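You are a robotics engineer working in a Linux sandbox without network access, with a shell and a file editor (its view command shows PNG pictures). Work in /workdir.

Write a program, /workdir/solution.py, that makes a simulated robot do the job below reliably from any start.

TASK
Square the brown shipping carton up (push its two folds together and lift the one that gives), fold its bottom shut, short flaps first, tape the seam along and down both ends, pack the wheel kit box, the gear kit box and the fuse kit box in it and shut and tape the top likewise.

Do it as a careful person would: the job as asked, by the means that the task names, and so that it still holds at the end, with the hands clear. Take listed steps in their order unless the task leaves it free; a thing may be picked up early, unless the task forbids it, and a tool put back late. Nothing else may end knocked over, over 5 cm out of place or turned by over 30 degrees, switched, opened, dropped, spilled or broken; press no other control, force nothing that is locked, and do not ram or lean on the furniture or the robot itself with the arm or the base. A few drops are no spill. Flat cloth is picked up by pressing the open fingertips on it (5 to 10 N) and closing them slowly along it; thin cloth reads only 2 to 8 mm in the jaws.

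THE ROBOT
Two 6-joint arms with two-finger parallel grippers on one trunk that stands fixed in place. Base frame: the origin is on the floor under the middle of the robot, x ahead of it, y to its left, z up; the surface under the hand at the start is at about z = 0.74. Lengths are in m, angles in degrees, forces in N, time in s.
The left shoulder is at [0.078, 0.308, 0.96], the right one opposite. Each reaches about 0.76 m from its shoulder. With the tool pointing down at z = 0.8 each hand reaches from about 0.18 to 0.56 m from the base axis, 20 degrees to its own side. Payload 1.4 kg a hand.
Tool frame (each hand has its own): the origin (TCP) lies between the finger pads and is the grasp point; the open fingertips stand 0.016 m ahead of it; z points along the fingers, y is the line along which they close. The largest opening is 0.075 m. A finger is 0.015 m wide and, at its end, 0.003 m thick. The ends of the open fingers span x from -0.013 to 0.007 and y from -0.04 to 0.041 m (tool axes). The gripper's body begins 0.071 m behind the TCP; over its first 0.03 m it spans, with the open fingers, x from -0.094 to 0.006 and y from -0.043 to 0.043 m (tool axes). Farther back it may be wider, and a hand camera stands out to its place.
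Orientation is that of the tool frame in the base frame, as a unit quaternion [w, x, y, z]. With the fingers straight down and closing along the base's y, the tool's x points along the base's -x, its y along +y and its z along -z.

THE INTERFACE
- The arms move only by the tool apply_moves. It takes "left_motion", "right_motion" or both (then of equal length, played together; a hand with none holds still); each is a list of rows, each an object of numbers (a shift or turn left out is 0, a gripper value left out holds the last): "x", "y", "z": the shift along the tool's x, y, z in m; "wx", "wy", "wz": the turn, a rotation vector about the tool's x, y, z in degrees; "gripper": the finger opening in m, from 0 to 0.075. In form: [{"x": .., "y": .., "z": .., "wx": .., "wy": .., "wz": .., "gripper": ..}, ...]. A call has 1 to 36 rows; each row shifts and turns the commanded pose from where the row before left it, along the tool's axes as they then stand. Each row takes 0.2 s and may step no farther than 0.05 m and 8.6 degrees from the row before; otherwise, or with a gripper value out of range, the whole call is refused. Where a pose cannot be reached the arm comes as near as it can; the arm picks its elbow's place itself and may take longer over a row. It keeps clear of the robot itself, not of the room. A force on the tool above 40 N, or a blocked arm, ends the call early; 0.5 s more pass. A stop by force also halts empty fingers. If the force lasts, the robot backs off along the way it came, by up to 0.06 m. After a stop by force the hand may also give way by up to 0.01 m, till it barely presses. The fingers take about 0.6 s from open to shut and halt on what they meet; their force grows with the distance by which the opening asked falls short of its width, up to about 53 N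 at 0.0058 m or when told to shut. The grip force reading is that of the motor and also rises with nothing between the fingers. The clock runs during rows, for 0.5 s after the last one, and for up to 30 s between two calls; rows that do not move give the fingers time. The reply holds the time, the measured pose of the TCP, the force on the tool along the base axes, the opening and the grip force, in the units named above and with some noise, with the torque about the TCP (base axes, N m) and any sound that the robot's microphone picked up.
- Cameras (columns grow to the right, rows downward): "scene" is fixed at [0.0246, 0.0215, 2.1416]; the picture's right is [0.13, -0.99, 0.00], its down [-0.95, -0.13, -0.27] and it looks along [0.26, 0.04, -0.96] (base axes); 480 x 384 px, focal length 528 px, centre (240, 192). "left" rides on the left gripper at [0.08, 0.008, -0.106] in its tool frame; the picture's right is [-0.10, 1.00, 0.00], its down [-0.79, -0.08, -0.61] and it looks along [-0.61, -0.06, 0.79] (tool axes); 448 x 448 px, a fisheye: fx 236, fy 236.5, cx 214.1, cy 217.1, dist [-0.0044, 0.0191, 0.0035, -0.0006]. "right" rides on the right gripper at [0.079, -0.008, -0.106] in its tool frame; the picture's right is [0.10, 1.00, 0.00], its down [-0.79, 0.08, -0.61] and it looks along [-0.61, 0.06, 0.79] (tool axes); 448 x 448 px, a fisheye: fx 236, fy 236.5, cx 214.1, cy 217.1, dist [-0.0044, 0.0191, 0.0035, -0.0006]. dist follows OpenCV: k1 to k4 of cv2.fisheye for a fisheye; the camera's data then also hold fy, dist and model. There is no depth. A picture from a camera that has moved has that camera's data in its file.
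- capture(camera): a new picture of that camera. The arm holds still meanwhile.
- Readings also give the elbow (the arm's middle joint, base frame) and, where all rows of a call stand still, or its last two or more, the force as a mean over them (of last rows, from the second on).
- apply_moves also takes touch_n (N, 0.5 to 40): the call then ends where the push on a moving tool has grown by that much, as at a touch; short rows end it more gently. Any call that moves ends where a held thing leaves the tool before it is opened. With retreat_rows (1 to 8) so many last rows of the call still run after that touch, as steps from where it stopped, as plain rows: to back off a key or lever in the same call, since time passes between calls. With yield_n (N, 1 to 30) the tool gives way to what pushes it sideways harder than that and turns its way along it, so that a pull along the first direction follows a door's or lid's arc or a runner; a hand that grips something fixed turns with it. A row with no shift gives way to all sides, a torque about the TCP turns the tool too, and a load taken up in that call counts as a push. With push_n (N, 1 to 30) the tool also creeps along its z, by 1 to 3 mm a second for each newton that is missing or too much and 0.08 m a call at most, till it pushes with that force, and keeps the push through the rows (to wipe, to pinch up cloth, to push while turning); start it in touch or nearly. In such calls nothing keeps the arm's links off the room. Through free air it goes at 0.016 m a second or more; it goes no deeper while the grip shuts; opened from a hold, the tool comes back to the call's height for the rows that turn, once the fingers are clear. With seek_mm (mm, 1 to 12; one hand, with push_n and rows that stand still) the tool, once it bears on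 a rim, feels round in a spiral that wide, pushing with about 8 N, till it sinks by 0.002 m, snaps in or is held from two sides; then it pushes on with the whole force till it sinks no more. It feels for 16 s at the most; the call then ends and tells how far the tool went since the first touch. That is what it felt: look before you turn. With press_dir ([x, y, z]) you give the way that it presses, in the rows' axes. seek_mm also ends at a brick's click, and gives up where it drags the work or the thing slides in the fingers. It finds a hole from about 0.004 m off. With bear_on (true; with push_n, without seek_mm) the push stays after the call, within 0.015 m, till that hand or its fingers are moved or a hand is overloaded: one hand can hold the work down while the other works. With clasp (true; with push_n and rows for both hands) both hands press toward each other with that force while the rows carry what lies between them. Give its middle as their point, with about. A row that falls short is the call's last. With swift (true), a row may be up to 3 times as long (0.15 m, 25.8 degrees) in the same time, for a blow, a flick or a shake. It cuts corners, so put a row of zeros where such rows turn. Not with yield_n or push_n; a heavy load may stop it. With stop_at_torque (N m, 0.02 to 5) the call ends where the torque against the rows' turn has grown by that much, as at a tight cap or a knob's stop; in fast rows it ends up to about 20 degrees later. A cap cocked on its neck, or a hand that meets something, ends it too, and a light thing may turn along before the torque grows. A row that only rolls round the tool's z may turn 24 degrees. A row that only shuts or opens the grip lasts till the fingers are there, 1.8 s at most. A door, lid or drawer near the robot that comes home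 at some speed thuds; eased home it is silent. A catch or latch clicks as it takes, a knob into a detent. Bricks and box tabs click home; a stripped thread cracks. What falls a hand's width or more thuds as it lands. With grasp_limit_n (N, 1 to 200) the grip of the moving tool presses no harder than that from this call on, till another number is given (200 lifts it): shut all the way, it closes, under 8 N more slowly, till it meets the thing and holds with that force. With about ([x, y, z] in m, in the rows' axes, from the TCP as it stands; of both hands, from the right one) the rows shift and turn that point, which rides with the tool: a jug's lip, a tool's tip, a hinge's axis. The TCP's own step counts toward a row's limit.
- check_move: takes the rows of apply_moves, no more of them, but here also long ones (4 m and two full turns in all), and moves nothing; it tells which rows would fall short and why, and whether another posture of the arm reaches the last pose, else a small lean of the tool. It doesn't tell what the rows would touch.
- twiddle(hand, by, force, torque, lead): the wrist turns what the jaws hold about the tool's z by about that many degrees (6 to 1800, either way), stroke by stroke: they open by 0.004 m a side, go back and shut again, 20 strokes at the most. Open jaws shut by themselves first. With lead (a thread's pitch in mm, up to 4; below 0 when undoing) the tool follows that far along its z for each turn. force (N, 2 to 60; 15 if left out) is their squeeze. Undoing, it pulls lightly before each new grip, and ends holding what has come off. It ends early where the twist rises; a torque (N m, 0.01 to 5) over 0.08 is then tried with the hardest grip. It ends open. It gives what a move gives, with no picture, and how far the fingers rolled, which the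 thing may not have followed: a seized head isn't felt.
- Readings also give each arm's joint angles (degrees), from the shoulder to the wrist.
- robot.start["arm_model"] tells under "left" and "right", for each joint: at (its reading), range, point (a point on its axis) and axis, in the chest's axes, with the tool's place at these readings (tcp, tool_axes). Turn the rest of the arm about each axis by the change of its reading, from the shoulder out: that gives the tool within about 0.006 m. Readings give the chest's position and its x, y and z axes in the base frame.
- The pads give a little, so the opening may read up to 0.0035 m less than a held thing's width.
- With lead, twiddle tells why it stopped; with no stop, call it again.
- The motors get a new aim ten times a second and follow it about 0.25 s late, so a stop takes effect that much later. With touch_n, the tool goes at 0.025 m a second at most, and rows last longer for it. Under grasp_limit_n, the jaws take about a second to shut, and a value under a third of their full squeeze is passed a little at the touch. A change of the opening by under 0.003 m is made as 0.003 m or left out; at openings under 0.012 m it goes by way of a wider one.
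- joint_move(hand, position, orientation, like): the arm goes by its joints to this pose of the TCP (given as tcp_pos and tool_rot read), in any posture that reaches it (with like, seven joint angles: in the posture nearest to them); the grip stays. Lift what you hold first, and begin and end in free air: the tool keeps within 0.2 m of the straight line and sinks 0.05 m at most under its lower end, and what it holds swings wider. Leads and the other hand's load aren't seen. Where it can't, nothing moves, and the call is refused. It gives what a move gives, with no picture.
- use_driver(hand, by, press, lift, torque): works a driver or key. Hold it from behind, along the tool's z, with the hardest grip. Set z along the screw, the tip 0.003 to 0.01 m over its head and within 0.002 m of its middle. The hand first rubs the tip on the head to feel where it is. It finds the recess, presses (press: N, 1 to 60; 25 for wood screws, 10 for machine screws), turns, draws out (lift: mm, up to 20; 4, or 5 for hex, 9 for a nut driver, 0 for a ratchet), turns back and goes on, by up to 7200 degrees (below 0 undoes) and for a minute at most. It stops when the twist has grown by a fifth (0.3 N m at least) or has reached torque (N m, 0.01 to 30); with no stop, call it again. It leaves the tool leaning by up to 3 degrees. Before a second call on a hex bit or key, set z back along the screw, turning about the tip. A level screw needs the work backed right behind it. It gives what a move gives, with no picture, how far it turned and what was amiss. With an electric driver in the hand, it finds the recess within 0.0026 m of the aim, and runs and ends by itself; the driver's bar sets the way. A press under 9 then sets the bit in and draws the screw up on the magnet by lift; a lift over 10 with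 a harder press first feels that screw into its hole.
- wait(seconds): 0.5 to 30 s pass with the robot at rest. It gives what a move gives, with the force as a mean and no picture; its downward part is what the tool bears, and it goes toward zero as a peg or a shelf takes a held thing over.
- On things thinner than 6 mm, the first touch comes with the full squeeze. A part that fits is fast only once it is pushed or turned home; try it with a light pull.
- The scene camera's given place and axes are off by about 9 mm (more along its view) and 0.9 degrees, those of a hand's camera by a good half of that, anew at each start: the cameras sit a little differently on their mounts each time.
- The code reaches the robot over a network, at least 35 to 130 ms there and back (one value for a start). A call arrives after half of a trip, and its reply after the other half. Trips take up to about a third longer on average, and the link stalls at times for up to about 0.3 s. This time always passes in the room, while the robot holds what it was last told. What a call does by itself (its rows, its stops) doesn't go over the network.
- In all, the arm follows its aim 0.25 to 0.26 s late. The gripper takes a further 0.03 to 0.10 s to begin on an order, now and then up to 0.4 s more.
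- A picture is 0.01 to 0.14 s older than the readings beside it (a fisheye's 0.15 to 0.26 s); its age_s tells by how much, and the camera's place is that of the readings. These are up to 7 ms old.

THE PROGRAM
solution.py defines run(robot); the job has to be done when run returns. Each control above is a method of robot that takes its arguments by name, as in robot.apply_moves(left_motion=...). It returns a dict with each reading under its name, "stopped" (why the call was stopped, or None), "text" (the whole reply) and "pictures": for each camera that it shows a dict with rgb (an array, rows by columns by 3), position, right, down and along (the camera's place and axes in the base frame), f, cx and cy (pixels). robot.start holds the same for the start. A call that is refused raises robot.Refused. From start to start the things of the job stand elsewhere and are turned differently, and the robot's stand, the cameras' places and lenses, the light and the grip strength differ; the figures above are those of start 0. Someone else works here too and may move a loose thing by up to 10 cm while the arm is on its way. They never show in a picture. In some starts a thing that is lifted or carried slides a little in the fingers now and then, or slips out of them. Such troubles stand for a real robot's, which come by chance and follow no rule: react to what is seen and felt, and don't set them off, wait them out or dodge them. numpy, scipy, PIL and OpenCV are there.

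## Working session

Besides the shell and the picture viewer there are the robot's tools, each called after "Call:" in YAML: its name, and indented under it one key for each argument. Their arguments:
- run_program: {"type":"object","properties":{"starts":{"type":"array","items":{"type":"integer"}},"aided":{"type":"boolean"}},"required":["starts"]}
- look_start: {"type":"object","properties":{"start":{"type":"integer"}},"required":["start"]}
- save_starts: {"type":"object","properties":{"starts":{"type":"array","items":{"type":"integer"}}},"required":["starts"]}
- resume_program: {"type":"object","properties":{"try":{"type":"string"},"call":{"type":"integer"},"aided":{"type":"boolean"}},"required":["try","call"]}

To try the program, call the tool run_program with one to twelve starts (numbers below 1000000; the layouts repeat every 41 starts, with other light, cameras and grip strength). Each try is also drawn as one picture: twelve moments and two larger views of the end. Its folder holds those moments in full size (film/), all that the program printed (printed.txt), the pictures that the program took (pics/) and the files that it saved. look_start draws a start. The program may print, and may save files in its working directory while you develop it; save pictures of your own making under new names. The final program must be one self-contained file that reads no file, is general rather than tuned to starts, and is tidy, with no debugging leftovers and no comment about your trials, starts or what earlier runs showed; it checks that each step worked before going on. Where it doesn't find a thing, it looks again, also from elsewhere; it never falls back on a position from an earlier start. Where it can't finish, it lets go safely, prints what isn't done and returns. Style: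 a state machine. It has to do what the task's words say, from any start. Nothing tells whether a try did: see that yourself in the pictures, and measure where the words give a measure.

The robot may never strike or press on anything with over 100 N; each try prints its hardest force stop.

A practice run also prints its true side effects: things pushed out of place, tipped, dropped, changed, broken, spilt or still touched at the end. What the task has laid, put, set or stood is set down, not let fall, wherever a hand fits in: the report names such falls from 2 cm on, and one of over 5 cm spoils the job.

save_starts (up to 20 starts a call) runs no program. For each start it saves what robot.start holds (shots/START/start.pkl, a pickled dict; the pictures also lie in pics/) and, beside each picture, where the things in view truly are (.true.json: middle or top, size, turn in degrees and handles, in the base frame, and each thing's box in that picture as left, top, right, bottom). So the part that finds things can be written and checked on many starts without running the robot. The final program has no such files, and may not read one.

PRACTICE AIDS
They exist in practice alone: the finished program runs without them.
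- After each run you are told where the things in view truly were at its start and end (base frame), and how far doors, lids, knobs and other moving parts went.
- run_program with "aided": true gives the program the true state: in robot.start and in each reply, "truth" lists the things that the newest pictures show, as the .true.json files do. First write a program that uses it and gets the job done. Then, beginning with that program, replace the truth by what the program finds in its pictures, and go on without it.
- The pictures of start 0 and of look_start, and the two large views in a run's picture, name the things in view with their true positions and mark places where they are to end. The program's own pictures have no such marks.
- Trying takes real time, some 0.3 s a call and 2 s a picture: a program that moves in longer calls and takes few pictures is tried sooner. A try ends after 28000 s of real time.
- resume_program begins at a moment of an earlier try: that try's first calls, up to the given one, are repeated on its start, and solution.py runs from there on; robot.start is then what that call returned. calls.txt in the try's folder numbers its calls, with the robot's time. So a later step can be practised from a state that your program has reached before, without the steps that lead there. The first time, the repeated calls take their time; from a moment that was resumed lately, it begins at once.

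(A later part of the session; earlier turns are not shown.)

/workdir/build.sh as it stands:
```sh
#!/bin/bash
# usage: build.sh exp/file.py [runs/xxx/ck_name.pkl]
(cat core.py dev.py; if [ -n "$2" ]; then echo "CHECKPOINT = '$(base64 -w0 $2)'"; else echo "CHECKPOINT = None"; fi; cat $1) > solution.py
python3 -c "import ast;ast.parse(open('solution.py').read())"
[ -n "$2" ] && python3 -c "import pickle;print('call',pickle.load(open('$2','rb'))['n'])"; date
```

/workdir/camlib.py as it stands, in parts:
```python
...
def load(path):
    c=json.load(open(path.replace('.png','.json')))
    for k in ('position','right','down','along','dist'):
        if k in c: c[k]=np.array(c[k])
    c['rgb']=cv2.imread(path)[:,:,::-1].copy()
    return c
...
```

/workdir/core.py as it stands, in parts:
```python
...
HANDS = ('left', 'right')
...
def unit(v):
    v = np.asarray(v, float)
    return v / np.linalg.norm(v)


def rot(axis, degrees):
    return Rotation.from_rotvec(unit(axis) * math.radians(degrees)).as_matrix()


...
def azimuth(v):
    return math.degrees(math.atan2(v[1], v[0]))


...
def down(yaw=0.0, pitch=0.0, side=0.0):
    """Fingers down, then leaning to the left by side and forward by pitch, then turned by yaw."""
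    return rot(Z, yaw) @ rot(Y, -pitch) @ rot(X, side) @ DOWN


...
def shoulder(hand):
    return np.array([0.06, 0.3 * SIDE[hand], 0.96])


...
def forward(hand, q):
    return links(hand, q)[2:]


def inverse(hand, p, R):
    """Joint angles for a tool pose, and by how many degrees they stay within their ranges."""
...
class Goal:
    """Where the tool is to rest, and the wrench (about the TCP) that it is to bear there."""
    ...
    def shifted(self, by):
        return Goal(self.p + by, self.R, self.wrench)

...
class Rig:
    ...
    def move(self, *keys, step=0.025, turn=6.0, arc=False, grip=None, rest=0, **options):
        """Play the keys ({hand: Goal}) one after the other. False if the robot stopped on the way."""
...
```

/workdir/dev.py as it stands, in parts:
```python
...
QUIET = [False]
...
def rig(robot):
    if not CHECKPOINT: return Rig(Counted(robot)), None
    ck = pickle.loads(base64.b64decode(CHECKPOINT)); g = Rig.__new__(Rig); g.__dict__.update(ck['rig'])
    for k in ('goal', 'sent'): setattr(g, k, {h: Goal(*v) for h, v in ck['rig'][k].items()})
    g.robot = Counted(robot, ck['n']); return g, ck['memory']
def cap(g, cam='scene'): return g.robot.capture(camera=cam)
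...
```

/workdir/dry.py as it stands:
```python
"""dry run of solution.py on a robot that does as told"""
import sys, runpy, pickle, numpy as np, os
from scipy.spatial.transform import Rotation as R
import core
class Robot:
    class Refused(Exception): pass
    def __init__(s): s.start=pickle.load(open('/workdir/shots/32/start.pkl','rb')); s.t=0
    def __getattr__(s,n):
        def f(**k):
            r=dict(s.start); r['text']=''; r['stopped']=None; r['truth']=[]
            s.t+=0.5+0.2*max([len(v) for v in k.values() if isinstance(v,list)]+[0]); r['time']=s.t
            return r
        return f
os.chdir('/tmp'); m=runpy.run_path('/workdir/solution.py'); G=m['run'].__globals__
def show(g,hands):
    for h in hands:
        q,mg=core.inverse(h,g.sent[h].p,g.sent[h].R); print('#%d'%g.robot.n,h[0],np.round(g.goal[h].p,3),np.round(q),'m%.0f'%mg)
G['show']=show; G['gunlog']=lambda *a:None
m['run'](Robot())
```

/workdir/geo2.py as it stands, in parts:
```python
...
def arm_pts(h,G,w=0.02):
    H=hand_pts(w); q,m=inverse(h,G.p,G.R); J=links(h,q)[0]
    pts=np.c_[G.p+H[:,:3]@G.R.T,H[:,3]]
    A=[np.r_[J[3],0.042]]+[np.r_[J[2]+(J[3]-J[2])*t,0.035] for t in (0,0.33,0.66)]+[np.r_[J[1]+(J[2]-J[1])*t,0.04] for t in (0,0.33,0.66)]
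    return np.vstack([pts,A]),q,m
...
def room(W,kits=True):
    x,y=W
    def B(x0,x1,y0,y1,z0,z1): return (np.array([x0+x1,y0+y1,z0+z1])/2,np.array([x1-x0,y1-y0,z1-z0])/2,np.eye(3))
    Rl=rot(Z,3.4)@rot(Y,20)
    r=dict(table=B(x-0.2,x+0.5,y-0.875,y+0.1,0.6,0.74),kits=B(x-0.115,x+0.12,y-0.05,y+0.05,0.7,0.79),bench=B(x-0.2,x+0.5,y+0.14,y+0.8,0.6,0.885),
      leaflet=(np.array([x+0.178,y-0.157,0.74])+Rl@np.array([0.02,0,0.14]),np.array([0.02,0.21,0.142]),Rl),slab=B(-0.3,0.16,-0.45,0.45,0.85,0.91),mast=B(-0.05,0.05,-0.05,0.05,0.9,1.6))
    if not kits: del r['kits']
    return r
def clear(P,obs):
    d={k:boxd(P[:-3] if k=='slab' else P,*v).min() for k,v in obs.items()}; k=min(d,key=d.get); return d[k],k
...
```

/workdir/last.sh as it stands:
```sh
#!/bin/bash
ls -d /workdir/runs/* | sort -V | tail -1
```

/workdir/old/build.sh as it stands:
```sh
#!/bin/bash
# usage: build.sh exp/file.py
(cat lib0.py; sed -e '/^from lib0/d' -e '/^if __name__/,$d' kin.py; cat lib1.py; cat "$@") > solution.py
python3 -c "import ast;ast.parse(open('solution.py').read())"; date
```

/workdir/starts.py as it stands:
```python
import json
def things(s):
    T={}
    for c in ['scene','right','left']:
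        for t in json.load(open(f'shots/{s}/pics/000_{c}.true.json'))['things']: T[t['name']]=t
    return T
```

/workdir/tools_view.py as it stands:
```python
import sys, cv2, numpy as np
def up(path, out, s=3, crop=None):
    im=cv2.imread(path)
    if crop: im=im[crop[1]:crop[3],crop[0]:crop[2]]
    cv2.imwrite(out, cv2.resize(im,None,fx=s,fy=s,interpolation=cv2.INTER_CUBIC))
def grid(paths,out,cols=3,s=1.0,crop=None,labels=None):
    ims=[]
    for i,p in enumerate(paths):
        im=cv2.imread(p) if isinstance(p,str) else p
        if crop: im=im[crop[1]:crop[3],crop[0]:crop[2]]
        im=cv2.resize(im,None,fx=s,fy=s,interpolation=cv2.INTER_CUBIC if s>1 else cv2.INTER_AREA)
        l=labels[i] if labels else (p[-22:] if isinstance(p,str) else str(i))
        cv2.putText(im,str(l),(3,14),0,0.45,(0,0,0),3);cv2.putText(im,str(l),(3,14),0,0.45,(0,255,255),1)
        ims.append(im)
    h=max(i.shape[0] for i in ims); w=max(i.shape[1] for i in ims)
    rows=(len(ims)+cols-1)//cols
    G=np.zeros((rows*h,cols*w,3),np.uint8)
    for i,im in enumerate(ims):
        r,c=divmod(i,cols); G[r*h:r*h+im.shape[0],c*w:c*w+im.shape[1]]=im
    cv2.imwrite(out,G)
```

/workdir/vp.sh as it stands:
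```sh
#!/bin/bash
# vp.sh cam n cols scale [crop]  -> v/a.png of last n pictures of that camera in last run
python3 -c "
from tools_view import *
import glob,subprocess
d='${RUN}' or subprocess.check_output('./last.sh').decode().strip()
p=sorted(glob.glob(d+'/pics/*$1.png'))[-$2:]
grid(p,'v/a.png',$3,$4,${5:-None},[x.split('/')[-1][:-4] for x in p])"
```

```bash
cd /workdir; cat t_camerr.py; timeout 300 python3 t_camerr.py 2>&1 | tail -30; cat t_cal.py | head -40
```

```text
from camlib import *
from scipy.optimize import least_squares
import itertools,pickle
def corners(t):
    c=np.array(t['centre']); s=np.array(t['size'])/2; R=Rot.from_euler('z',t['yaw'],degrees=True).as_matrix()
    return np.array([c+R@(s*np.array(k)) for k in itertools.product([-1,1],repeat=3)])
for cam in ['right','left','scene']:
  for s in list(range(0,22)):
    c=load(f'shots/{s}/pics/000_{cam}.png'); T=json.load(open(f'shots/{s}/pics/000_{cam}.true.json'))['things']
    T=[t for t in T if 'box' in t and 'size' in t and 'centre' in t and ('kit' in t['name'] or t['name'] in('oak board','sanding block','order board','brown shipping carton'))]
    if len(T)<3: continue
    def res(x):
        R=Rot.from_rotvec(x[:3]).as_matrix()@axes(c); r=[]
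        for t in T:
            uv=project(c,corners(t),R,c['position']+x[3:]); b=np.r_[uv.min(0),uv.max(0)]; bb=np.array(t['box'])
            r+=list((b-bb)*((bb>0)&(bb!=448)&(bb!=384)&(bb!=480)))
        return np.r_[r,x[3:]*50]
    f=least_squares(res,np.zeros(6),loss='soft_l1')
    if s<8 or cam=='right': print(cam,s,len(T),'rot',np.degrees(f.x[:3]).round(1),'pos',(f.x[3:]*1000).round(0),'rms0 %.1f rms %.1f'%(np.sqrt(np.mean(res(np.zeros(6))**2)),np.sqrt(np.mean(f.fun**2))))
right 8 5 rot [-1.6  1.8  3.4] pos [-4.  0. 20.] rms0 10.7 rms 3.1
right 9 4 rot [-1.6 -2.1  7.6] pos [26.  6.  2.] rms0 11.3 rms 1.6
right 10 6 rot [-0.4  0.1  1.3] pos [-11.  -3.  17.] rms0 5.8 rms 4.1
right 11 5 rot [-0.3  7.4 11.5] pos [ 88. -54.  39.] rms0 11.8 rms 3.0
right 12 5 rot [-4.2  5.1  9.5] pos [ 64. -18.  11.] rms0 21.0 rms 9.3
right 13 5 rot [ 1.3  0.1 -1.2] pos [ 14.   3. -11.] rms0 7.6 rms 6.1
right 14 5 rot [-0.1  2.5  4.2] pos [ 34. -19.   7.] rms0 7.1 rms 5.6
right 15 4 rot [ 0.5 -0.2  1. ] pos [ 5.  1. -5.] rms0 2.9 rms 2.2
right 16 6 rot [3.5 0.1 3.6] pos [ 44. -25. -20.] rms0 9.9 rms 7.4
right 17 5 rot [1.9 4.9 3.9] pos [ 41. -17.  -1.] rms0 8.8 rms 5.7
right 18 5 rot [-1.7  0.5  0.1] pos [ 4. 10. 11.] rms0 2.5 rms 2.4
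right 19 5 rot [-0.3 -0.2  1.1] pos [ 0. -3. 12.] rms0 3.3 rms 1.9
right 20 5 rot [ 3.   2.6 -0.2] pos [ 14. -10. -13.] rms0 7.8 rms 6.6
right 21 6 rot [2.8 0.3 4. ] pos [ 26. -28.  -1.] rms0 8.9 rms 4.4
left 0 6 rot [ 1.1 -2.8 -1.8] pos [-11.   7.  -6.] rms0 10.6 rms 10.1
left 1 6 rot [-0.2  2.1 -3.6] pos [6. 1. 2.] rms0 9.6 rms 8.2
left 2 6 rot [ 0.5 -4.3  2.3] pos [-16.  -2.  -5.] rms0 10.7 rms 6.4
left 3 5 rot [0.4 3.3 1.9] pos [ 12. -11.  12.] rms0 4.3 rms 3.5
left 4 6 rot [-1.  -1.6 -0.3] pos [-5.  2.  0.] rms0 12.5 rms 11.6
left 5 6 rot [ 2.1 -1.2  2.4] pos [-8. -2. -4.] rms0 9.7 rms 6.2
left 6 7 rot [-5.4  8.6  4.1] pos [31. 14. 30.] rms0 19.7 rms 13.8
left 7 7 rot [-1.7 -0.7 -2.2] pos [-6. 12. 10.] rms0 11.4 rms 10.5
scene 0 5 rot [ 0.2  0.3 -1.5] pos [ 3. -4.  4.] rms0 2.6 rms 0.7
scene 1 5 rot [-0.4  0.4  0.2] pos [ 6. -8. -3.] rms0 4.4 rms 0.3
scene 2 5 rot [ 0.2  0.1 -0. ] pos [-10. -21.  -5.] rms0 8.1 rms 5.5
scene 3 5 rot [1.2 0.2 0.6] pos [  4. -23.   7.] rms0 6.5 rms 6.1
scene 4 5 rot [-0.9  0.4 -0.6] pos [-6. -7. -0.] rms0 8.4 rms 0.5
scene 5 6 rot [-0.2  0.4  0.6] pos [-4.  2. 13.] rms0 11.5 rms 10.8
scene 6 6 rot [ 1.7 -1.6  0.7] pos [-41. -64.  14.] rms0 4.8 rms 3.7
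scene 7 6 rot [1.7 1.4 0.8] pos [ 17. -24.  28.] rms0 8.1 rms 7.2
from kin import *
import json,glob,sys
for f in sorted(glob.glob('runs/*/cal.json')):
    D=json.load(open(f))
    for h in ('left','right'):
        d=[x for x in D if x['h']==h]
        q1=np.array([x['q1'] for x in d]); q0=np.array([x['q0'] for x in d]); q=np.array([np.delete(x['q'],2) for x in d])
        e=q-q1; dq=q1-q0; line=[]
        for j in range(6):
            ok=np.abs(dq[:,j])>3
            A=np.c_[np.ones(len(d)),-np.sign(dq[:,j])][ok]; c=np.linalg.lstsq(A,e[ok,j],rcond=None)[0]
            line.append('b%5.2f f%5.2f s%4.2f'%(c[0],c[1],(e[ok,j]-A@c).std()))
        print(f[5:16],h[0],' | '.join(line))
```

```bash
cd /workdir
cat > /tmp/gen.py <<'E'
import sys; sys.path.insert(0,'/workdir')
from geo2 import *
rng=np.random.default_rng(1)
rooms=[room(W) for W in ((0.425,0.185),(0.475,0.185),(0.475,0.085))]
def ok(h,G):
    P,q,m=arm_pts(h,G,0.075)
    return m>10 and min(clear(P,r)[0] for r in rooms)>0.045
out={}
for h in HANDS:
    q0=np.array([0,5,96,79,90,0.]); L=[]
    while len(L)<13:
        T=np.array([rng.uniform(0.4,0.52),rng.uniform(-0.25,-0.1) if h=='right' else rng.uniform(-0.2,0.1),0.76])
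        rad=azimuth(T-shoulder(h))
        R=down(rad+rng.uniform(-60,60),rng.uniform(-15,50),rng.uniform(-25,25))@rot(Z,rng.uniform(-50,50))
        look=R@unit([-0.2,0,1]); cam=T-look*rng.uniform(0.28,0.42)
        G=Goal(cam-R@[0.08,0,-0.106],R)
        if not ok(h,G): continue
        q=inverse(h,G.p,G.R)[0]
        if all(ok(h,Goal(*forward(h,q0+(q-q0)*t))) for t in np.linspace(0.2,1,9)): L.append(np.round(q).astype(int).tolist()); q0=q
    out[h]=L
print(out)
E
python3 /tmp/gen.py > /tmp/poses.txt; cat /tmp/poses.txt
cat > exp/c1.py <<E
POSES = $(cat /tmp/poses.txt)
def run(robot):
    g, _ = rig(robot); QUIET[0] = True; D = []
    park = dict(left=Goal([0.25, 0.42, 1.05], down()), right=Goal([0.25, -0.5, 1.05], down()))
    g.move(park, arc=True, step=0.04, turn=7)
    def snap(h, tag):
        rd = {k: v for k, v in g.reading.items() if k.startswith(h)}
        r = cap(g, h); D.append(dict(h=h, tag=tag, reading=rd, pic=r['pictures'][h], truth=r.get('truth')))
    snap('scene', 's')
    for h in HANDS:
        for q in POSES[h]:
            g.move({h: Goal(*forward(h, np.array(q, float)))}, arc=True, step=0.04, turn=7, rest=1); snap(h, 'p')
        q = np.array(POSES[h][-1], float)
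        for d in (4, -4):
            g.move({h: Goal(*forward(h, q + d))}, {h: Goal(*forward(h, q))}, rest=1); snap(h, 'back%d' % d)
        g.move({h: g.goal[h].shifted(0.05 * Z)}, {h: park[h]}, arc=True, step=0.04, turn=7)
    pickle.dump(D, open('data.pkl', 'wb'))
E
./build.sh exp/c1.py; python3 -c "
from starts import *
print([(s,things(s)['wheel kit box']['centre'][:2]) for s in range(41)])"
```

```text
{'left': [[24, 15, 85, 61, 91, 88], [36, 21, 91, 41, 104, 20], [49, 14, 98, 41, 110, 49], [5, 36, 69, 66, 43, -54], [30, 32, 50, 77, 87, 28], [43, 17, 110, 6, 73, -31], [51, 2, 96, 62, 106, -17], [32, 15, 96, 43, 92, -1], [38, -6, 130, 22, 98, -1], [40, 30, 84, 39, 68, -59], [32, 44, 56, 61, 74, 4], [12, 20, 87, 63, 73, 23], [20, 42, 72, 41, 51, -21]], 'right': [[35, -10, 113, 57, 117, 41], [54, 35, 78, 61, 129, 18], [8, 22, 77, 69, 84, 37], [9, 11, 95, 52, 89, -11], [45, -41, 136, 53, 114, -3], [1, -13, 137, 16, 77, -21], [19, 4, 90, 70, 87, -31], [27, 11, 79, 75, 104, -5], [3, -12, 151, -4, 73, 46], [16, 6, 108, 44, 70, -39], [30, 6, 109, 40, 111, 24], [38, 34, 74, 65, 109, -36], [44, 2, 96, 67, 118, 58]]}
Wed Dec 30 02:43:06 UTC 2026
[(0, [0.425, 0.135]), (1, [0.425, 0.185]), (2, [0.525, 0.085]), (3, [0.475, 0.185]), (4, [0.475, 0.135]), (5, [0.475, 0.235]), (6, [0.375, 0.235]), (7, [0.425, 0.235]), (8, [0.525, 0.235]), (9, [0.425, 0.185]), (10, [0.475, 0.285]), (11, [0.475, 0.135]), (12, [0.425, 0.285]), (13, [0.525, 0.185]), (14, [0.475, 0.085]), (15, [0.525, 0.235]), (16, [0.425, 0.235]), (17, [0.475, 0.185]), (18, [0.525, 0.185]), (19, [0.575, 0.135]), (20, [0.475, 0.185]), (21, [0.475, 0.285]), (22, [0.425, 0.235]), (23, [0.475, 0.085]), (24, [0.525, 0.135]), (25, [0.475, 0.185]), (26, [0.475, 0.135]), (27, [0.425, 0.285]), (28, [0.475, 0.085]), (29, [0.475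, 0.135]), (30, [0.475, 0.185]), (31, [0.425, 0.185]), (32, [0.425, 0.185]), (33, [0.525, 0.235]), (34, [0.525, 0.135]), (35, [0.425, 0.235]), (36, [0.475, 0.135]), (37, [0.475, 0.185]), (38, [0.475, 0.235]), (39, [0.375, 0.285]), (40, [0.375, 0.285])]
```

Call:
run_program:
  starts: [32,25,14]
  aided: true

```text
start 32: the program crashed; ended at 0 s after 0 calls; force stops 0; side effects: none; picture: runs/043_start32/film.png
truly, at the start (base frame, m): brown shipping carton middle [0.425, -0.16, 0.742], turned -90.0 degrees; wheel kit box middle [0.425, 0.185, 0.765], turned -90.0 degrees; brown shipping carton inside top [0.38, -0.16, 0.818], turned -90.0 degrees; gear kit box middle [0.517, 0.185, 0.768], turned -90.0 degrees; fuse kit box middle [0.337, 0.185, 0.762], turned -90.0 degrees; oak board middle [0.35, 0.44, 0.865], turned -90.0 degrees; battery lead middle [0.444, 0.623, 0.854], turned -90.0 degrees; brown shipping carton back wall middle [0.425, -0.31, 0.751], turned to 178.0 degrees (shut 90.0, open 0.0); battery lead middle [0.48, 0.623, 0.854], turned -90.0 degrees; brown shipping carton back bottom flap middle [0.336, -0.31, 0.751], turned to 0.0 degrees (shut 90.0, open 0.0); sanding block middle [0.51, 0.4, 0.865], turned -90.0 degrees; brown shipping carton back top flap middle [0.514, -0.31, 0.751], turned to 0.0 degrees (shut 90.0, open 0.0); brown shipping carton front bottom flap middle [0.336, -0.16, 0.742], turned to 0.0 degrees (shut 90.0, open 0.0); brown shipping carton left wall middle [0.425, -0.125, 0.748], turned to 2.0 degrees (shut 90.0, open 0.0); brown shipping carton left bottom flap middle [0.34, -0.125, 0.748], turned to 0.0 degrees (shut 90.0, open 0.0); brown shipping carton front top flap middle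 [0.514, -0.16, 0.742], turned to 0.0 degrees (shut 90.0, open 0.0)
truly, at the end (base frame, m): brown shipping carton middle [0.425, -0.16, 0.742], turned -90.0 degrees; wheel kit box middle [0.425, 0.185, 0.765], turned -90.0 degrees; brown shipping carton inside top [0.38, -0.16, 0.818], turned -90.0 degrees; gear kit box middle [0.517, 0.185, 0.768], turned -90.0 degrees; fuse kit box middle [0.337, 0.185, 0.762], turned -90.0 degrees; oak board middle [0.35, 0.44, 0.865], turned -90.0 degrees; battery lead middle [0.444, 0.623, 0.854], turned -90.0 degrees; brown shipping carton back wall middle [0.425, -0.31, 0.751], turned to 178.0 degrees (shut 90.0, open 0.0); battery lead middle [0.48, 0.623, 0.854], turned -90.0 degrees; brown shipping carton back bottom flap middle [0.336, -0.31, 0.751], turned to 0.0 degrees (shut 90.0, open 0.0); sanding block middle [0.51, 0.4, 0.865], turned -90.0 degrees; brown shipping carton back top flap middle [0.514, -0.31, 0.751], turned to 0.0 degrees (shut 90.0, open 0.0); brown shipping carton front bottom flap middle [0.336, -0.16, 0.742], turned to 0.0 degrees (shut 90.0, open 0.0); brown shipping carton left wall middle [0.425, -0.125, 0.748], turned to 2.0 degrees (shut 90.0, open 0.0); brown shipping carton left bottom flap middle [0.34, -0.125, 0.748], turned to 0.0 degrees (shut 90.0, open 0.0); brown shipping carton front top flap middle [0.514, -0.16, 0.742], turned to 0.0 degrees (shut 90.0, open 0.0)
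truly, parts that move: brown shipping carton back wall turns from 90 (shut) to 0 (open) degrees: 178 at the start, 178 to 178 on the way, 178 at the end; brown shipping carton back bottom flap turns from 90 (shut) to 0 (open) degrees: 0 at the start, 0 to 0 on the way, 0 at the end; brown shipping carton back top flap turns from 90 (shut) to 0 (open) degrees: 0 at the start, 0 to 0 on the way, 0 at the end; brown shipping carton front bottom flap turns from 90 (shut) to 0 (open) degrees: 0 at the start, 0 to 0 on the way, 0 at the end; brown shipping carton left wall turns from 90 (shut) to 0 (open) degrees: 2 at the start, 2 to 2 on the way, 2 at the end; brown shipping carton left bottom flap turns from 90 (shut) to 0 (open) degrees: 0 at the start, 0 to 0 on the way, 0 at the end; brown shipping carton front top flap turns from 90 (shut) to 0 (open) degrees: 0 at the start, 0 to 0 on the way, 0 at the end
Traceback (most recent call last):
  File "solution.py", line 298, in run
    g.move(park, arc=True, step=0.04, turn=7)
    ~~~~~~^^^^^^^^^^^^^^^^^^^^^^^^^^^^^^^^^^^
  File "solution.py", line 198, in move
    plans = {hand: self.commands(hand, [row[hand] for row in path]) for hand in path[0]}
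                   ~~~~~~~~~~~~~^^^^^^^^^^^^^^^^^^^^^^^^^^^^^^^^^^^
  File "solution.py", line 186, in commands
    raise Trouble('the %s hand cannot reach %s' % (hand, np.round(goal.p, 3)))
<run_path>.Trouble: the right hand cannot reach [ 0.25 -0.5   1.05]

start 25: the program crashed; ended at 0 s after 0 calls; force stops 0; side effects: none; picture: runs/043_start25/film.png
truly, at the start (base frame, m): brown shipping carton middle [0.421, -0.17, 0.742], turned -84.0 degrees; wheel kit box middle [0.475, 0.185, 0.765], turned -90.0 degrees; brown shipping carton inside top [0.377, -0.175, 0.818], turned -84.0 degrees; gear kit box middle [0.567, 0.185, 0.768], turned -90.0 degrees; fuse kit box middle [0.387, 0.185, 0.762], turned -90.0 degrees; oak board middle [0.4, 0.44, 0.865], turned -90.0 degrees; brown shipping carton left bottom flap middle [0.333, -0.144, 0.748], turned to 0.0 degrees (shut 90.0, open 0.0); brown shipping carton front bottom flap middle [0.333, -0.179, 0.742], turned to 0.0 degrees (shut 90.0, open 0.0); battery lead middle [0.494, 0.623, 0.854], turned -90.0 degrees; brown shipping carton left wall middle [0.418, -0.135, 0.748], turned to 2.0 degrees (shut 90.0, open 0.0); battery lead middle [0.53, 0.623, 0.854], turned -90.0 degrees; brown shipping carton back bottom flap middle [0.348, -0.328, 0.751], turned to 0.0 degrees (shut 90.0, open 0.0); sanding block middle [0.56, 0.4, 0.865], turned -90.0 degrees; brown shipping carton back wall middle [0.437, -0.319, 0.751], turned to 178.0 degrees (shut 90.0, open 0.0); brown shipping carton left top flap middle [0.502, -0.127, 0.748], turned to 0.0 degrees (shut 90.0, open 0.0); brown shipping carton front top flap middle [0.51, -0.161, 0.742], turned to 0.0 degrees (shut 90.0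, open 0.0)
truly, at the end (base frame, m): brown shipping carton middle [0.421, -0.17, 0.742], turned -84.0 degrees; wheel kit box middle [0.475, 0.185, 0.765], turned -90.0 degrees; brown shipping carton inside top [0.377, -0.175, 0.818], turned -84.0 degrees; gear kit box middle [0.567, 0.185, 0.768], turned -90.0 degrees; fuse kit box middle [0.387, 0.185, 0.762], turned -90.0 degrees; oak board middle [0.4, 0.44, 0.865], turned -90.0 degrees; brown shipping carton left bottom flap middle [0.333, -0.144, 0.748], turned to 0.0 degrees (shut 90.0, open 0.0); brown shipping carton front bottom flap middle [0.333, -0.179, 0.742], turned to 0.0 degrees (shut 90.0, open 0.0); battery lead middle [0.494, 0.623, 0.854], turned -90.0 degrees; brown shipping carton left wall middle [0.418, -0.135, 0.748], turned to 2.0 degrees (shut 90.0, open 0.0); battery lead middle [0.53, 0.623, 0.854], turned -90.0 degrees; brown shipping carton back bottom flap middle [0.348, -0.328, 0.751], turned to 0.0 degrees (shut 90.0, open 0.0); sanding block middle [0.56, 0.4, 0.865], turned -90.0 degrees; brown shipping carton back wall middle [0.437, -0.319, 0.751], turned to 178.0 degrees (shut 90.0, open 0.0); brown shipping carton left top flap middle [0.502, -0.127, 0.748], turned to 0.0 degrees (shut 90.0, open 0.0); brown shipping carton front top flap middle [0.51, -0.161, 0.742], turned to 0.0 degrees (shut 90.0, open 0.0)
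truly, parts that move: brown shipping carton left bottom flap turns from 90 (shut) to 0 (open) degrees: 0 at the start, 0 to 0 on the way, 0 at the end; brown shipping carton front bottom flap turns from 90 (shut) to 0 (open) degrees: 0 at the start, 0 to 0 on the way, 0 at the end; brown shipping carton left wall turns from 90 (shut) to 0 (open) degrees: 2 at the start, 2 to 2 on the way, 2 at the end; brown shipping carton back bottom flap turns from 90 (shut) to 0 (open) degrees: 0 at the start, 0 to 0 on the way, 0 at the end; brown shipping carton back wall turns from 90 (shut) to 0 (open) degrees: 178 at the start, 178 to 178 on the way, 178 at the end; brown shipping carton left top flap turns from 90 (shut) to 0 (open) degrees: 0 at the start, 0 to 0 on the way, 0 at the end; brown shipping carton front top flap turns from 90 (shut) to 0 (open) degrees: 0 at the start, 0 to 0 on the way, 0 at the end
Traceback (most recent call last):
  File "solution.py", line 298, in run
    g.move(park, arc=True, step=0.04, turn=7)
    ~~~~~~^^^^^^^^^^^^^^^^^^^^^^^^^^^^^^^^^^^
  File "solution.py", line 198, in move
    plans = {hand: self.commands(hand, [row[hand] for row in path]) for hand in path[0]}
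                   ~~~~~~~~~~~~~^^^^^^^^^^^^^^^^^^^^^^^^^^^^^^^^^^^
  File "solution.py", line 186, in commands
    raise Trouble('the %s hand cannot reach %s' % (hand, np.round(goal.p, 3)))
<run_path>.Trouble: the right hand cannot reach [ 0.25 -0.5   1.05]

start 14: the program crashed; ended at 0 s after 0 calls; force stops 0; side effects: none; picture: runs/043_start14/film.png
truly, at the start (base frame, m): brown shipping carton middle [0.462, -0.256, 0.742], turned -98.0 degrees; wheel kit box middle [0.475, 0.085, 0.765], turned -90.0 degrees; brown shipping carton inside top [0.417, -0.25, 0.818], turned -98.0 degrees; gear kit box middle [0.567, 0.085, 0.768], turned -90.0 degrees; fuse kit box middle [0.387, 0.085, 0.762], turned -90.0 degrees; oak board middle [0.4, 0.34, 0.865], turned -90.0 degrees; battery lead middle [0.494, 0.523, 0.854], turned -90.0 degrees; battery lead middle [0.53, 0.523, 0.854], turned -90.0 degrees; brown shipping carton left bottom flap middle [0.383, -0.209, 0.748], turned to 0.0 degrees (shut 90.0, open 0.0); brown shipping carton front bottom flap middle [0.374, -0.243, 0.742], turned to 0.0 degrees (shut 90.0, open 0.0); sanding block middle [0.56, 0.3, 0.865], turned -90.0 degrees; brown shipping carton back bottom flap middle [0.352, -0.392, 0.751], turned to 0.0 degrees (shut 90.0, open 0.0); brown shipping carton left wall middle [0.467, -0.221, 0.748], turned to 2.0 degrees (shut 90.0, open 0.0); brown shipping carton back wall middle [0.44, -0.404, 0.751], turned to 178.0 degrees (shut 90.0, open 0.0); brown shipping carton left top flap middle [0.551, -0.234, 0.748], turned to 0.0 degrees (shut 90.0, open 0.0); brown shipping carton front top flap middle [0.55, -0.269, 0.742], turned to 0.0 degrees (shut 90.0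, open 0.0)
truly, at the end (base frame, m): brown shipping carton middle [0.462, -0.256, 0.742], turned -98.0 degrees; wheel kit box middle [0.475, 0.085, 0.765], turned -90.0 degrees; brown shipping carton inside top [0.417, -0.25, 0.818], turned -98.0 degrees; gear kit box middle [0.567, 0.085, 0.768], turned -90.0 degrees; fuse kit box middle [0.387, 0.085, 0.762], turned -90.0 degrees; oak board middle [0.4, 0.34, 0.865], turned -90.0 degrees; battery lead middle [0.494, 0.523, 0.854], turned -90.0 degrees; battery lead middle [0.53, 0.523, 0.854], turned -90.0 degrees; brown shipping carton left bottom flap middle [0.383, -0.209, 0.748], turned to 0.0 degrees (shut 90.0, open 0.0); brown shipping carton front bottom flap middle [0.374, -0.243, 0.742], turned to 0.0 degrees (shut 90.0, open 0.0); sanding block middle [0.56, 0.3, 0.865], turned -90.0 degrees; brown shipping carton back bottom flap middle [0.352, -0.392, 0.751], turned to 0.0 degrees (shut 90.0, open 0.0); brown shipping carton left wall middle [0.467, -0.221, 0.748], turned to 2.0 degrees (shut 90.0, open 0.0); brown shipping carton back wall middle [0.44, -0.404, 0.751], turned to 178.0 degrees (shut 90.0, open 0.0); brown shipping carton left top flap middle [0.551, -0.234, 0.748], turned to 0.0 degrees (shut 90.0, open 0.0); brown shipping carton front top flap middle [0.55, -0.269, 0.742], turned to 0.0 degrees (shut 90.0, open 0.0)
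truly, parts that move: brown shipping carton left bottom flap turns from 90 (shut) to 0 (open) degrees: 0 at the start, 0 to 0 on the way, 0 at the end; brown shipping carton front bottom flap turns from 90 (shut) to 0 (open) degrees: 0 at the start, 0 to 0 on the way, 0 at the end; brown shipping carton back bottom flap turns from 90 (shut) to 0 (open) degrees: 0 at the start, 0 to 0 on the way, 0 at the end; brown shipping carton left wall turns from 90 (shut) to 0 (open) degrees: 2 at the start, 2 to 2 on the way, 2 at the end; brown shipping carton back wall turns from 90 (shut) to 0 (open) degrees: 178 at the start, 178 to 178 on the way, 178 at the end; brown shipping carton left top flap turns from 90 (shut) to 0 (open) degrees: 0 at the start, 0 to 0 on the way, 0 at the end; brown shipping carton front top flap turns from 90 (shut) to 0 (open) degrees: 0 at the start, 0 to 0 on the way, 0 at the end
Traceback (most recent call last):
  File "solution.py", line 298, in run
    g.move(park, arc=True, step=0.04, turn=7)
    ~~~~~~^^^^^^^^^^^^^^^^^^^^^^^^^^^^^^^^^^^
  File "solution.py", line 198, in move
    plans = {hand: self.commands(hand, [row[hand] for row in path]) for hand in path[0]}
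                   ~~~~~~~~~~~~~^^^^^^^^^^^^^^^^^^^^^^^^^^^^^^^^^^^
  File "solution.py", line 186, in commands
    raise Trouble('the %s hand cannot reach %s' % (hand, np.round(goal.p, 3)))
<run_path>.Trouble: the right hand cannot reach [ 0.25 -0.5   1.05]
```

```bash
cd /workdir; sed -i 's/park = dict(.*/park = dict(left=Goal([0.3, 0.42, 1.03], down(0, 20)), right=Goal([0.3, -0.5, 1.03], down(-30, 20)))/' exp/c1.py
sed -i "s/r\['truth'\]=\[\]/r['truth']=[]; r['pictures']={c:None for c in ('left','right','scene')}/" dry.py
./build.sh exp/c1.py; python3 dry.py | tail -3
```

```text
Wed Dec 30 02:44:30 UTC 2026
#60 r [ 0.321 -0.111  1.013] [ 44.   1.  95.  66. 117.  57.] m22
#62 r [ 0.321 -0.111  1.013] [ 44.   3.  97.  68. 119.  59.] m20
#64 r [ 0.3  -0.5   1.03] [-41.  -0.  93.  66.  86. -11.] m22
```

Call:
run_program:
  starts: [32,25,14]
  aided: true

```text
start 32: the program ran to its end; ended at 97 s after 64 calls; force stops 0; side effects: none; picture: runs/044_start32/film.png
truly, at the start (base frame, m): brown shipping carton middle [0.425, -0.16, 0.742], turned -90.0 degrees; wheel kit box middle [0.425, 0.185, 0.765], turned -90.0 degrees; brown shipping carton inside top [0.38, -0.16, 0.818], turned -90.0 degrees; gear kit box middle [0.517, 0.185, 0.768], turned -90.0 degrees; fuse kit box middle [0.337, 0.185, 0.762], turned -90.0 degrees; oak board middle [0.35, 0.44, 0.865], turned -90.0 degrees; battery lead middle [0.444, 0.623, 0.854], turned -90.0 degrees; brown shipping carton back wall middle [0.425, -0.31, 0.751], turned to 178.0 degrees (shut 90.0, open 0.0); battery lead middle [0.48, 0.623, 0.854], turned -90.0 degrees; brown shipping carton back bottom flap middle [0.336, -0.31, 0.751], turned to 0.0 degrees (shut 90.0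, open 0.0); sanding block middle [0.51, 0.4, 0.865], turned -90.0 degrees; brown shipping carton back top flap middle [0.514, -0.31, 0.751], turned to 0.0 degrees (shut 90.0, open 0.0); brown shipping carton front bottom flap middle [0.336, -0.16, 0.742], turned to 0.0 degrees (shut 90.0, open 0.0); brown shipping carton left wall middle [0.425, -0.125, 0.748], turned to 2.0 degrees (shut 90.0, open 0.0); brown shipping carton left bottom flap middle [0.34, -0.125, 0.748], turned to 0.0 degrees (shut 90.0, open 0.0); brown shipping carton front top flap middle [0.514, -0.16, 0.742], turned to 0.0 degrees (shut 90.0, open 0.0)
truly, at the end (base frame, m): brown shipping carton middle [0.425, -0.16, 0.742], turned -90.0 degrees; wheel kit box middle [0.425, 0.185, 0.765], turned -90.0 degrees; brown shipping carton inside top [0.38, -0.16, 0.818], turned -90.0 degrees; gear kit box middle [0.517, 0.185, 0.768], turned -90.0 degrees; fuse kit box middle [0.337, 0.185, 0.762], turned -90.0 degrees; oak board middle [0.35, 0.44, 0.865], turned -90.0 degrees; sanding block middle [0.51, 0.4, 0.865], turned -90.0 degrees; red tape gun middle [0.43, -0.52, 0.769], turned 10.0 degrees; battery lead middle [0.444, 0.623, 0.854], turned -90.0 degrees; battery lead middle [0.48, 0.623, 0.854], turned -90.0 degrees; brown shipping carton back bottom flap middle [0.336, -0.31, 0.751], turned to 0.0 degrees (shut 90.0, open 0.0); brown shipping carton back wall middle [0.425, -0.31, 0.751], turned to 178.0 degrees (shut 90.0, open 0.0); order board middle [0.425, 0.185, 0.744], turned -90.0 degrees; wax tin middle [0.65, 0.39, 0.862], turned -90.0 degrees; brown shipping carton back top flap middle [0.514, -0.31, 0.751], turned to 0.0 degrees (shut 90.0, open 0.0); heat gun switch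 middle [0.66, 0.58, 0.9], turned to -7.0 degrees (shut -7.0, open 7.0)
truly, parts that move: brown shipping carton back wall turns from 90 (shut) to 0 (open) degrees: 178 at the start, 178 to 178 on the way, 178 at the end; brown shipping carton back bottom flap turns from 90 (shut) to 0 (open) degrees: 0 at the start, 0 to 0 on the way, 0 at the end; brown shipping carton back top flap turns from 90 (shut) to 0 (open) degrees: 0 at the start, 0 to 0 on the way, 0 at the end; brown shipping carton front bottom flap turns from 90 (shut) to 0 (open) degrees: 0 at the start, 0 to 0 on the way, 0 at the end; brown shipping carton left wall turns from 90 (shut) to 0 (open) degrees: 2 at the start, 2 to 2 on the way, 2 at the end; brown shipping carton left bottom flap turns from 90 (shut) to 0 (open) degrees: 0 at the start, 0 to 0 on the way, 0 at the end; brown shipping carton front top flap turns from 90 (shut) to 0 (open) degrees: 0 at the start, 0 to 0 on the way, 0 at the end; heat gun switch turns from -7 (shut) to 7 (open) degrees: -7 at the start, -7 to -7 on the way, -7 at the end

start 25: the program ran to its end; ended at 98 s after 64 calls; force stops 0; side effects: none; picture: runs/044_start25/film.png
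truly, at the start (base frame, m): brown shipping carton middle [0.421, -0.17, 0.742], turned -84.0 degrees; wheel kit box middle [0.475, 0.185, 0.765], turned -90.0 degrees; brown shipping carton inside top [0.377, -0.175, 0.818], turned -84.0 degrees; gear kit box middle [0.567, 0.185, 0.768], turned -90.0 degrees; fuse kit box middle [0.387, 0.185, 0.762], turned -90.0 degrees; oak board middle [0.4, 0.44, 0.865], turned -90.0 degrees; brown shipping carton left bottom flap middle [0.333, -0.144, 0.748], turned to 0.0 degrees (shut 90.0, open 0.0); brown shipping carton front bottom flap middle [0.333, -0.179, 0.742], turned to 0.0 degrees (shut 90.0, open 0.0); battery lead middle [0.494, 0.623, 0.854], turned -90.0 degrees; brown shipping carton left wall middle [0.418, -0.135, 0.748], turned to 2.0 degrees (shut 90.0, open 0.0); battery lead middle [0.53, 0.623, 0.854], turned -90.0 degrees; brown shipping carton back bottom flap middle [0.348, -0.328, 0.751], turned to 0.0 degrees (shut 90.0, open 0.0); sanding block middle [0.56, 0.4, 0.865], turned -90.0 degrees; brown shipping carton back wall middle [0.437, -0.319, 0.751], turned to 178.0 degrees (shut 90.0, open 0.0); brown shipping carton left top flap middle [0.502, -0.127, 0.748], turned to 0.0 degrees (shut 90.0, open 0.0); brown shipping carton front top flap middle [0.51, -0.161, 0.742], turned to 0.0 degrees (shut 90.0, open 0.0)
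truly, at the end (base frame, m): brown shipping carton middle [0.421, -0.17, 0.742], turned -84.0 degrees; wheel kit box middle [0.475, 0.185, 0.765], turned -90.0 degrees; brown shipping carton inside top [0.377, -0.175, 0.818], turned -84.0 degrees; gear kit box middle [0.567, 0.185, 0.768], turned -90.0 degrees; fuse kit box middle [0.387, 0.185, 0.762], turned -90.0 degrees; oak board middle [0.4, 0.44, 0.865], turned -90.0 degrees; sanding block middle [0.56, 0.4, 0.865], turned -90.0 degrees; battery lead middle [0.494, 0.623, 0.854], turned -90.0 degrees; brown shipping carton back bottom flap middle [0.348, -0.328, 0.751], turned to 0.0 degrees (shut 90.0, open 0.0); battery lead middle [0.53, 0.623, 0.854], turned -90.0 degrees; brown shipping carton back wall middle [0.437, -0.319, 0.751], turned to 178.0 degrees (shut 90.0, open 0.0); red tape gun middle [0.548, -0.513, 0.769], turned 20.0 degrees; brown shipping carton back top flap middle [0.525, -0.31, 0.751], turned to 0.0 degrees (shut 90.0, open 0.0); order board middle [0.475, 0.185, 0.744], turned -90.0 degrees; brown shipping carton front bottom flap middle [0.333, -0.179, 0.742], turned to 0.0 degrees (shut 90.0, open 0.0); wax tin middle [0.7, 0.39, 0.862], turned -90.0 degrees
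truly, parts that move: brown shipping carton left bottom flap turns from 90 (shut) to 0 (open) degrees: 0 at the start, 0 to 0 on the way, 0 at the end; brown shipping carton front bottom flap turns from 90 (shut) to 0 (open) degrees: 0 at the start, 0 to 0 on the way, 0 at the end; brown shipping carton left wall turns from 90 (shut) to 0 (open) degrees: 2 at the start, 2 to 2 on the way, 2 at the end; brown shipping carton back bottom flap turns from 90 (shut) to 0 (open) degrees: 0 at the start, 0 to 0 on the way, 0 at the end; brown shipping carton back wall turns from 90 (shut) to 0 (open) degrees: 178 at the start, 178 to 178 on the way, 178 at the end; brown shipping carton left top flap turns from 90 (shut) to 0 (open) degrees: 0 at the start, 0 to 0 on the way, 0 at the end; brown shipping carton front top flap turns from 90 (shut) to 0 (open) degrees: 0 at the start, 0 to 0 on the way, 0 at the end; brown shipping carton back top flap turns from 90 (shut) to 0 (open) degrees: 0 at the start, 0 to 0 on the way, 0 at the end

start 14: the program ran to its end; ended at 100 s after 64 calls; force stops 0; side effects: none; picture: runs/044_start14/film.png
truly, at the start (base frame, m): brown shipping carton middle [0.462, -0.256, 0.742], turned -98.0 degrees; wheel kit box middle [0.475, 0.085, 0.765], turned -90.0 degrees; brown shipping carton inside top [0.417, -0.25, 0.818], turned -98.0 degrees; gear kit box middle [0.567, 0.085, 0.768], turned -90.0 degrees; fuse kit box middle [0.387, 0.085, 0.762], turned -90.0 degrees; oak board middle [0.4, 0.34, 0.865], turned -90.0 degrees; battery lead middle [0.494, 0.523, 0.854], turned -90.0 degrees; battery lead middle [0.53, 0.523, 0.854], turned -90.0 degrees; brown shipping carton left bottom flap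 middle [0.383, -0.209, 0.748], turned to 0.0 degrees (shut 90.0, open 0.0); brown shipping carton front bottom flap middle [0.374, -0.243, 0.742], turned to 0.0 degrees (shut 90.0, open 0.0); sanding block middle [0.56, 0.3, 0.865], turned -90.0 degrees; brown shipping carton back bottom flap middle [0.352, -0.392, 0.751], turned to 0.0 degrees (shut 90.0, open 0.0); brown shipping carton left wall middle [0.467, -0.221, 0.748], turned to 2.0 degrees (shut 90.0, open 0.0); brown shipping carton back wall middle [0.44, -0.404, 0.751], turned to 178.0 degrees (shut 90.0, open 0.0); brown shipping carton left top flap middle [0.551, -0.234, 0.748], turned to 0.0 degrees (shut 90.0, open 0.0); brown shipping carton front top flap middle [0.55, -0.269, 0.742], turned to 0.0 degrees (shut 90.0, open 0.0)
truly, at the end (base frame, m): brown shipping carton middle [0.462, -0.256, 0.742], turned -98.0 degrees; wheel kit box middle [0.475, 0.085, 0.765], turned -90.0 degrees; brown shipping carton inside top [0.417, -0.25, 0.818], turned -98.0 degrees; gear kit box middle [0.567, 0.085, 0.768], turned -90.0 degrees; fuse kit box middle [0.387, 0.085, 0.762], turned -90.0 degrees; oak board middle [0.4, 0.34, 0.865], turned -90.0 degrees; battery lead middle [0.494, 0.523, 0.854], turned -90.0 degrees; brown shipping carton back bottom flap middle [0.352, -0.392, 0.751], turned to 0.0 degrees (shut 90.0, open 0.0); battery lead middle [0.53, 0.523, 0.854], turned -90.0 degrees; brown shipping carton back wall middle [0.44, -0.404, 0.751], turned to 178.0 degrees (shut 90.0, open 0.0); sanding block middle [0.56, 0.3, 0.865], turned -90.0 degrees; brown shipping carton back top flap middle [0.528, -0.417, 0.751], turned to 0.0 degrees (shut 90.0, open 0.0); red tape gun middle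 [0.528, -0.621, 0.769], turned 11.0 degrees; brown shipping carton front bottom flap middle [0.374, -0.243, 0.742], turned to 0.0 degrees (shut 90.0, open 0.0); brown shipping carton left bottom flap middle [0.383, -0.209, 0.748], turned to 0.0 degrees (shut 90.0, open 0.0); brown shipping carton left wall middle [0.467, -0.221, 0.748], turned to 2.0 degrees (shut 90.0, open 0.0)
truly, parts that move: brown shipping carton left bottom flap turns from 90 (shut) to 0 (open) degrees: 0 at the start, 0 to 0 on the way, 0 at the end; brown shipping carton front bottom flap turns from 90 (shut) to 0 (open) degrees: 0 at the start, 0 to 0 on the way, 0 at the end; brown shipping carton back bottom flap turns from 90 (shut) to 0 (open) degrees: 0 at the start, 0 to 0 on the way, 0 at the end; brown shipping carton left wall turns from 90 (shut) to 0 (open) degrees: 2 at the start, 2 to 2 on the way, 2 at the end; brown shipping carton back wall turns from 90 (shut) to 0 (open) degrees: 178 at the start, 178 to 178 on the way, 178 at the end; brown shipping carton left top flap turns from 90 (shut) to 0 (open) degrees: 0 at the start, 0 to 0 on the way, 0 at the end; brown shipping carton front top flap turns from 90 (shut) to 0 (open) degrees: 0 at the start, 0 to 0 on the way, 0 at the end; brown shipping carton back top flap turns from 90 (shut) to 0 (open) degrees: 0 at the start, 0 to 0 on the way, 0 at the end
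```

```bash
cd /workdir; RUN=runs/044_start32 ./vp.sh right 15 5 0.72; python3 -c "
import pickle
D=pickle.load(open('runs/044_start32/data.pkl','rb')); print({k:v for k,v in D[1]['pic'].items() if k!='rgb'}); print(D[1]['reading'])
S=pickle.load(open('shots/32/start.pkl','rb')); print(S.keys()); print(S['arm_model']['left'])"
```

```text
{'position': array([0.3511, 0.0349, 1.0989]), 'right': array([-0.803 ,  0.5016, -0.3218]), 'down': array([0.2145, 0.7469, 0.6294]), 'along': array([ 0.5561,  0.4365, -0.7073]), 'f': 236.0, 'cx': 214.1, 'cy': 217.1, 'fy': 236.5, 'dist': array([-0.0044,  0.0191,  0.0035, -0.0006]), 'model': 'fisheye', 'age_s': 0.156}
{'left_tcp_pos': [0.424, 0.0917, 1.003], 'left_tool_rot': [0.102, -0.523, 0.836, -0.131], 'left_force': [-6.0, 3.7, -3.2], 'left_ft_torque': [0.0, 0.09, -0.06], 'left_grip_width': 0.0749, 'left_grasp_force': 0.0, 'left_joint angles': [24.3, 15.0, 0.0, 85.1, 60.9, 91.3, 88.0], 'left_elbow': [0.14, 0.264, 1.215], "left joints allow a turn about the tool's z of": [210.0, -20.0]}
dict_keys(['stopped', 'text', 'time', 'left_tcp_pos', 'left_tool_rot', 'left_force', 'left_ft_torque', 'left_grip_width', 'left_grasp_force', 'left_joint angles', 'left_elbow', 'right_tcp_pos', 'right_tool_rot', 'right_force', 'right_ft_torque', 'right_grip_width', 'right_grasp_force', 'right_joint angles', 'right_elbow', 'chest position', 'chest axes', 'pictures', 'arm_model'])
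{'at': [-31.68, 24.12, 0.0, 80.85, 74.37, 90.08, -31.19], 'range': [[-148.0, 173.0], [-88.0, 118.0], [0.0, 0.0], [2.0, 175.0], [-88.0, 88.0], [2.0, 178.0], [-118.0, 118.0]], 'point': [[0.06, 0.3, -0.0409], [0.077, 0.3105, 0.0], [0.077, 0.3105, 0.0], [0.1689, 0.3671, 0.2409], [0.3835, 0.4996, 0.2356], [0.4178, 0.5208, 0.162], [0.3845, 0.5003, 0.1263]], 'axis': [[0.0, 0.0, -1.0], [-0.5252, 0.851, 0.0], [0.0, 0.0, 0.0], [-0.5252, 0.851, 0.0], [-0.5252, 0.851, 0.0], [0.8509, 0.5251, 0.0115], [-0.009, -0.0072, 0.9999]], 'slides': [False, False, False, False, False, False, False], 'tcp': [0.3417, 0.5009, -0.0051], 'tool_axes': [[-0.9999, -0.0086, -0.0091], [-0.0087, 0.9999, 0.0072], [0.009, 0.0072, -0.9999]]}
```

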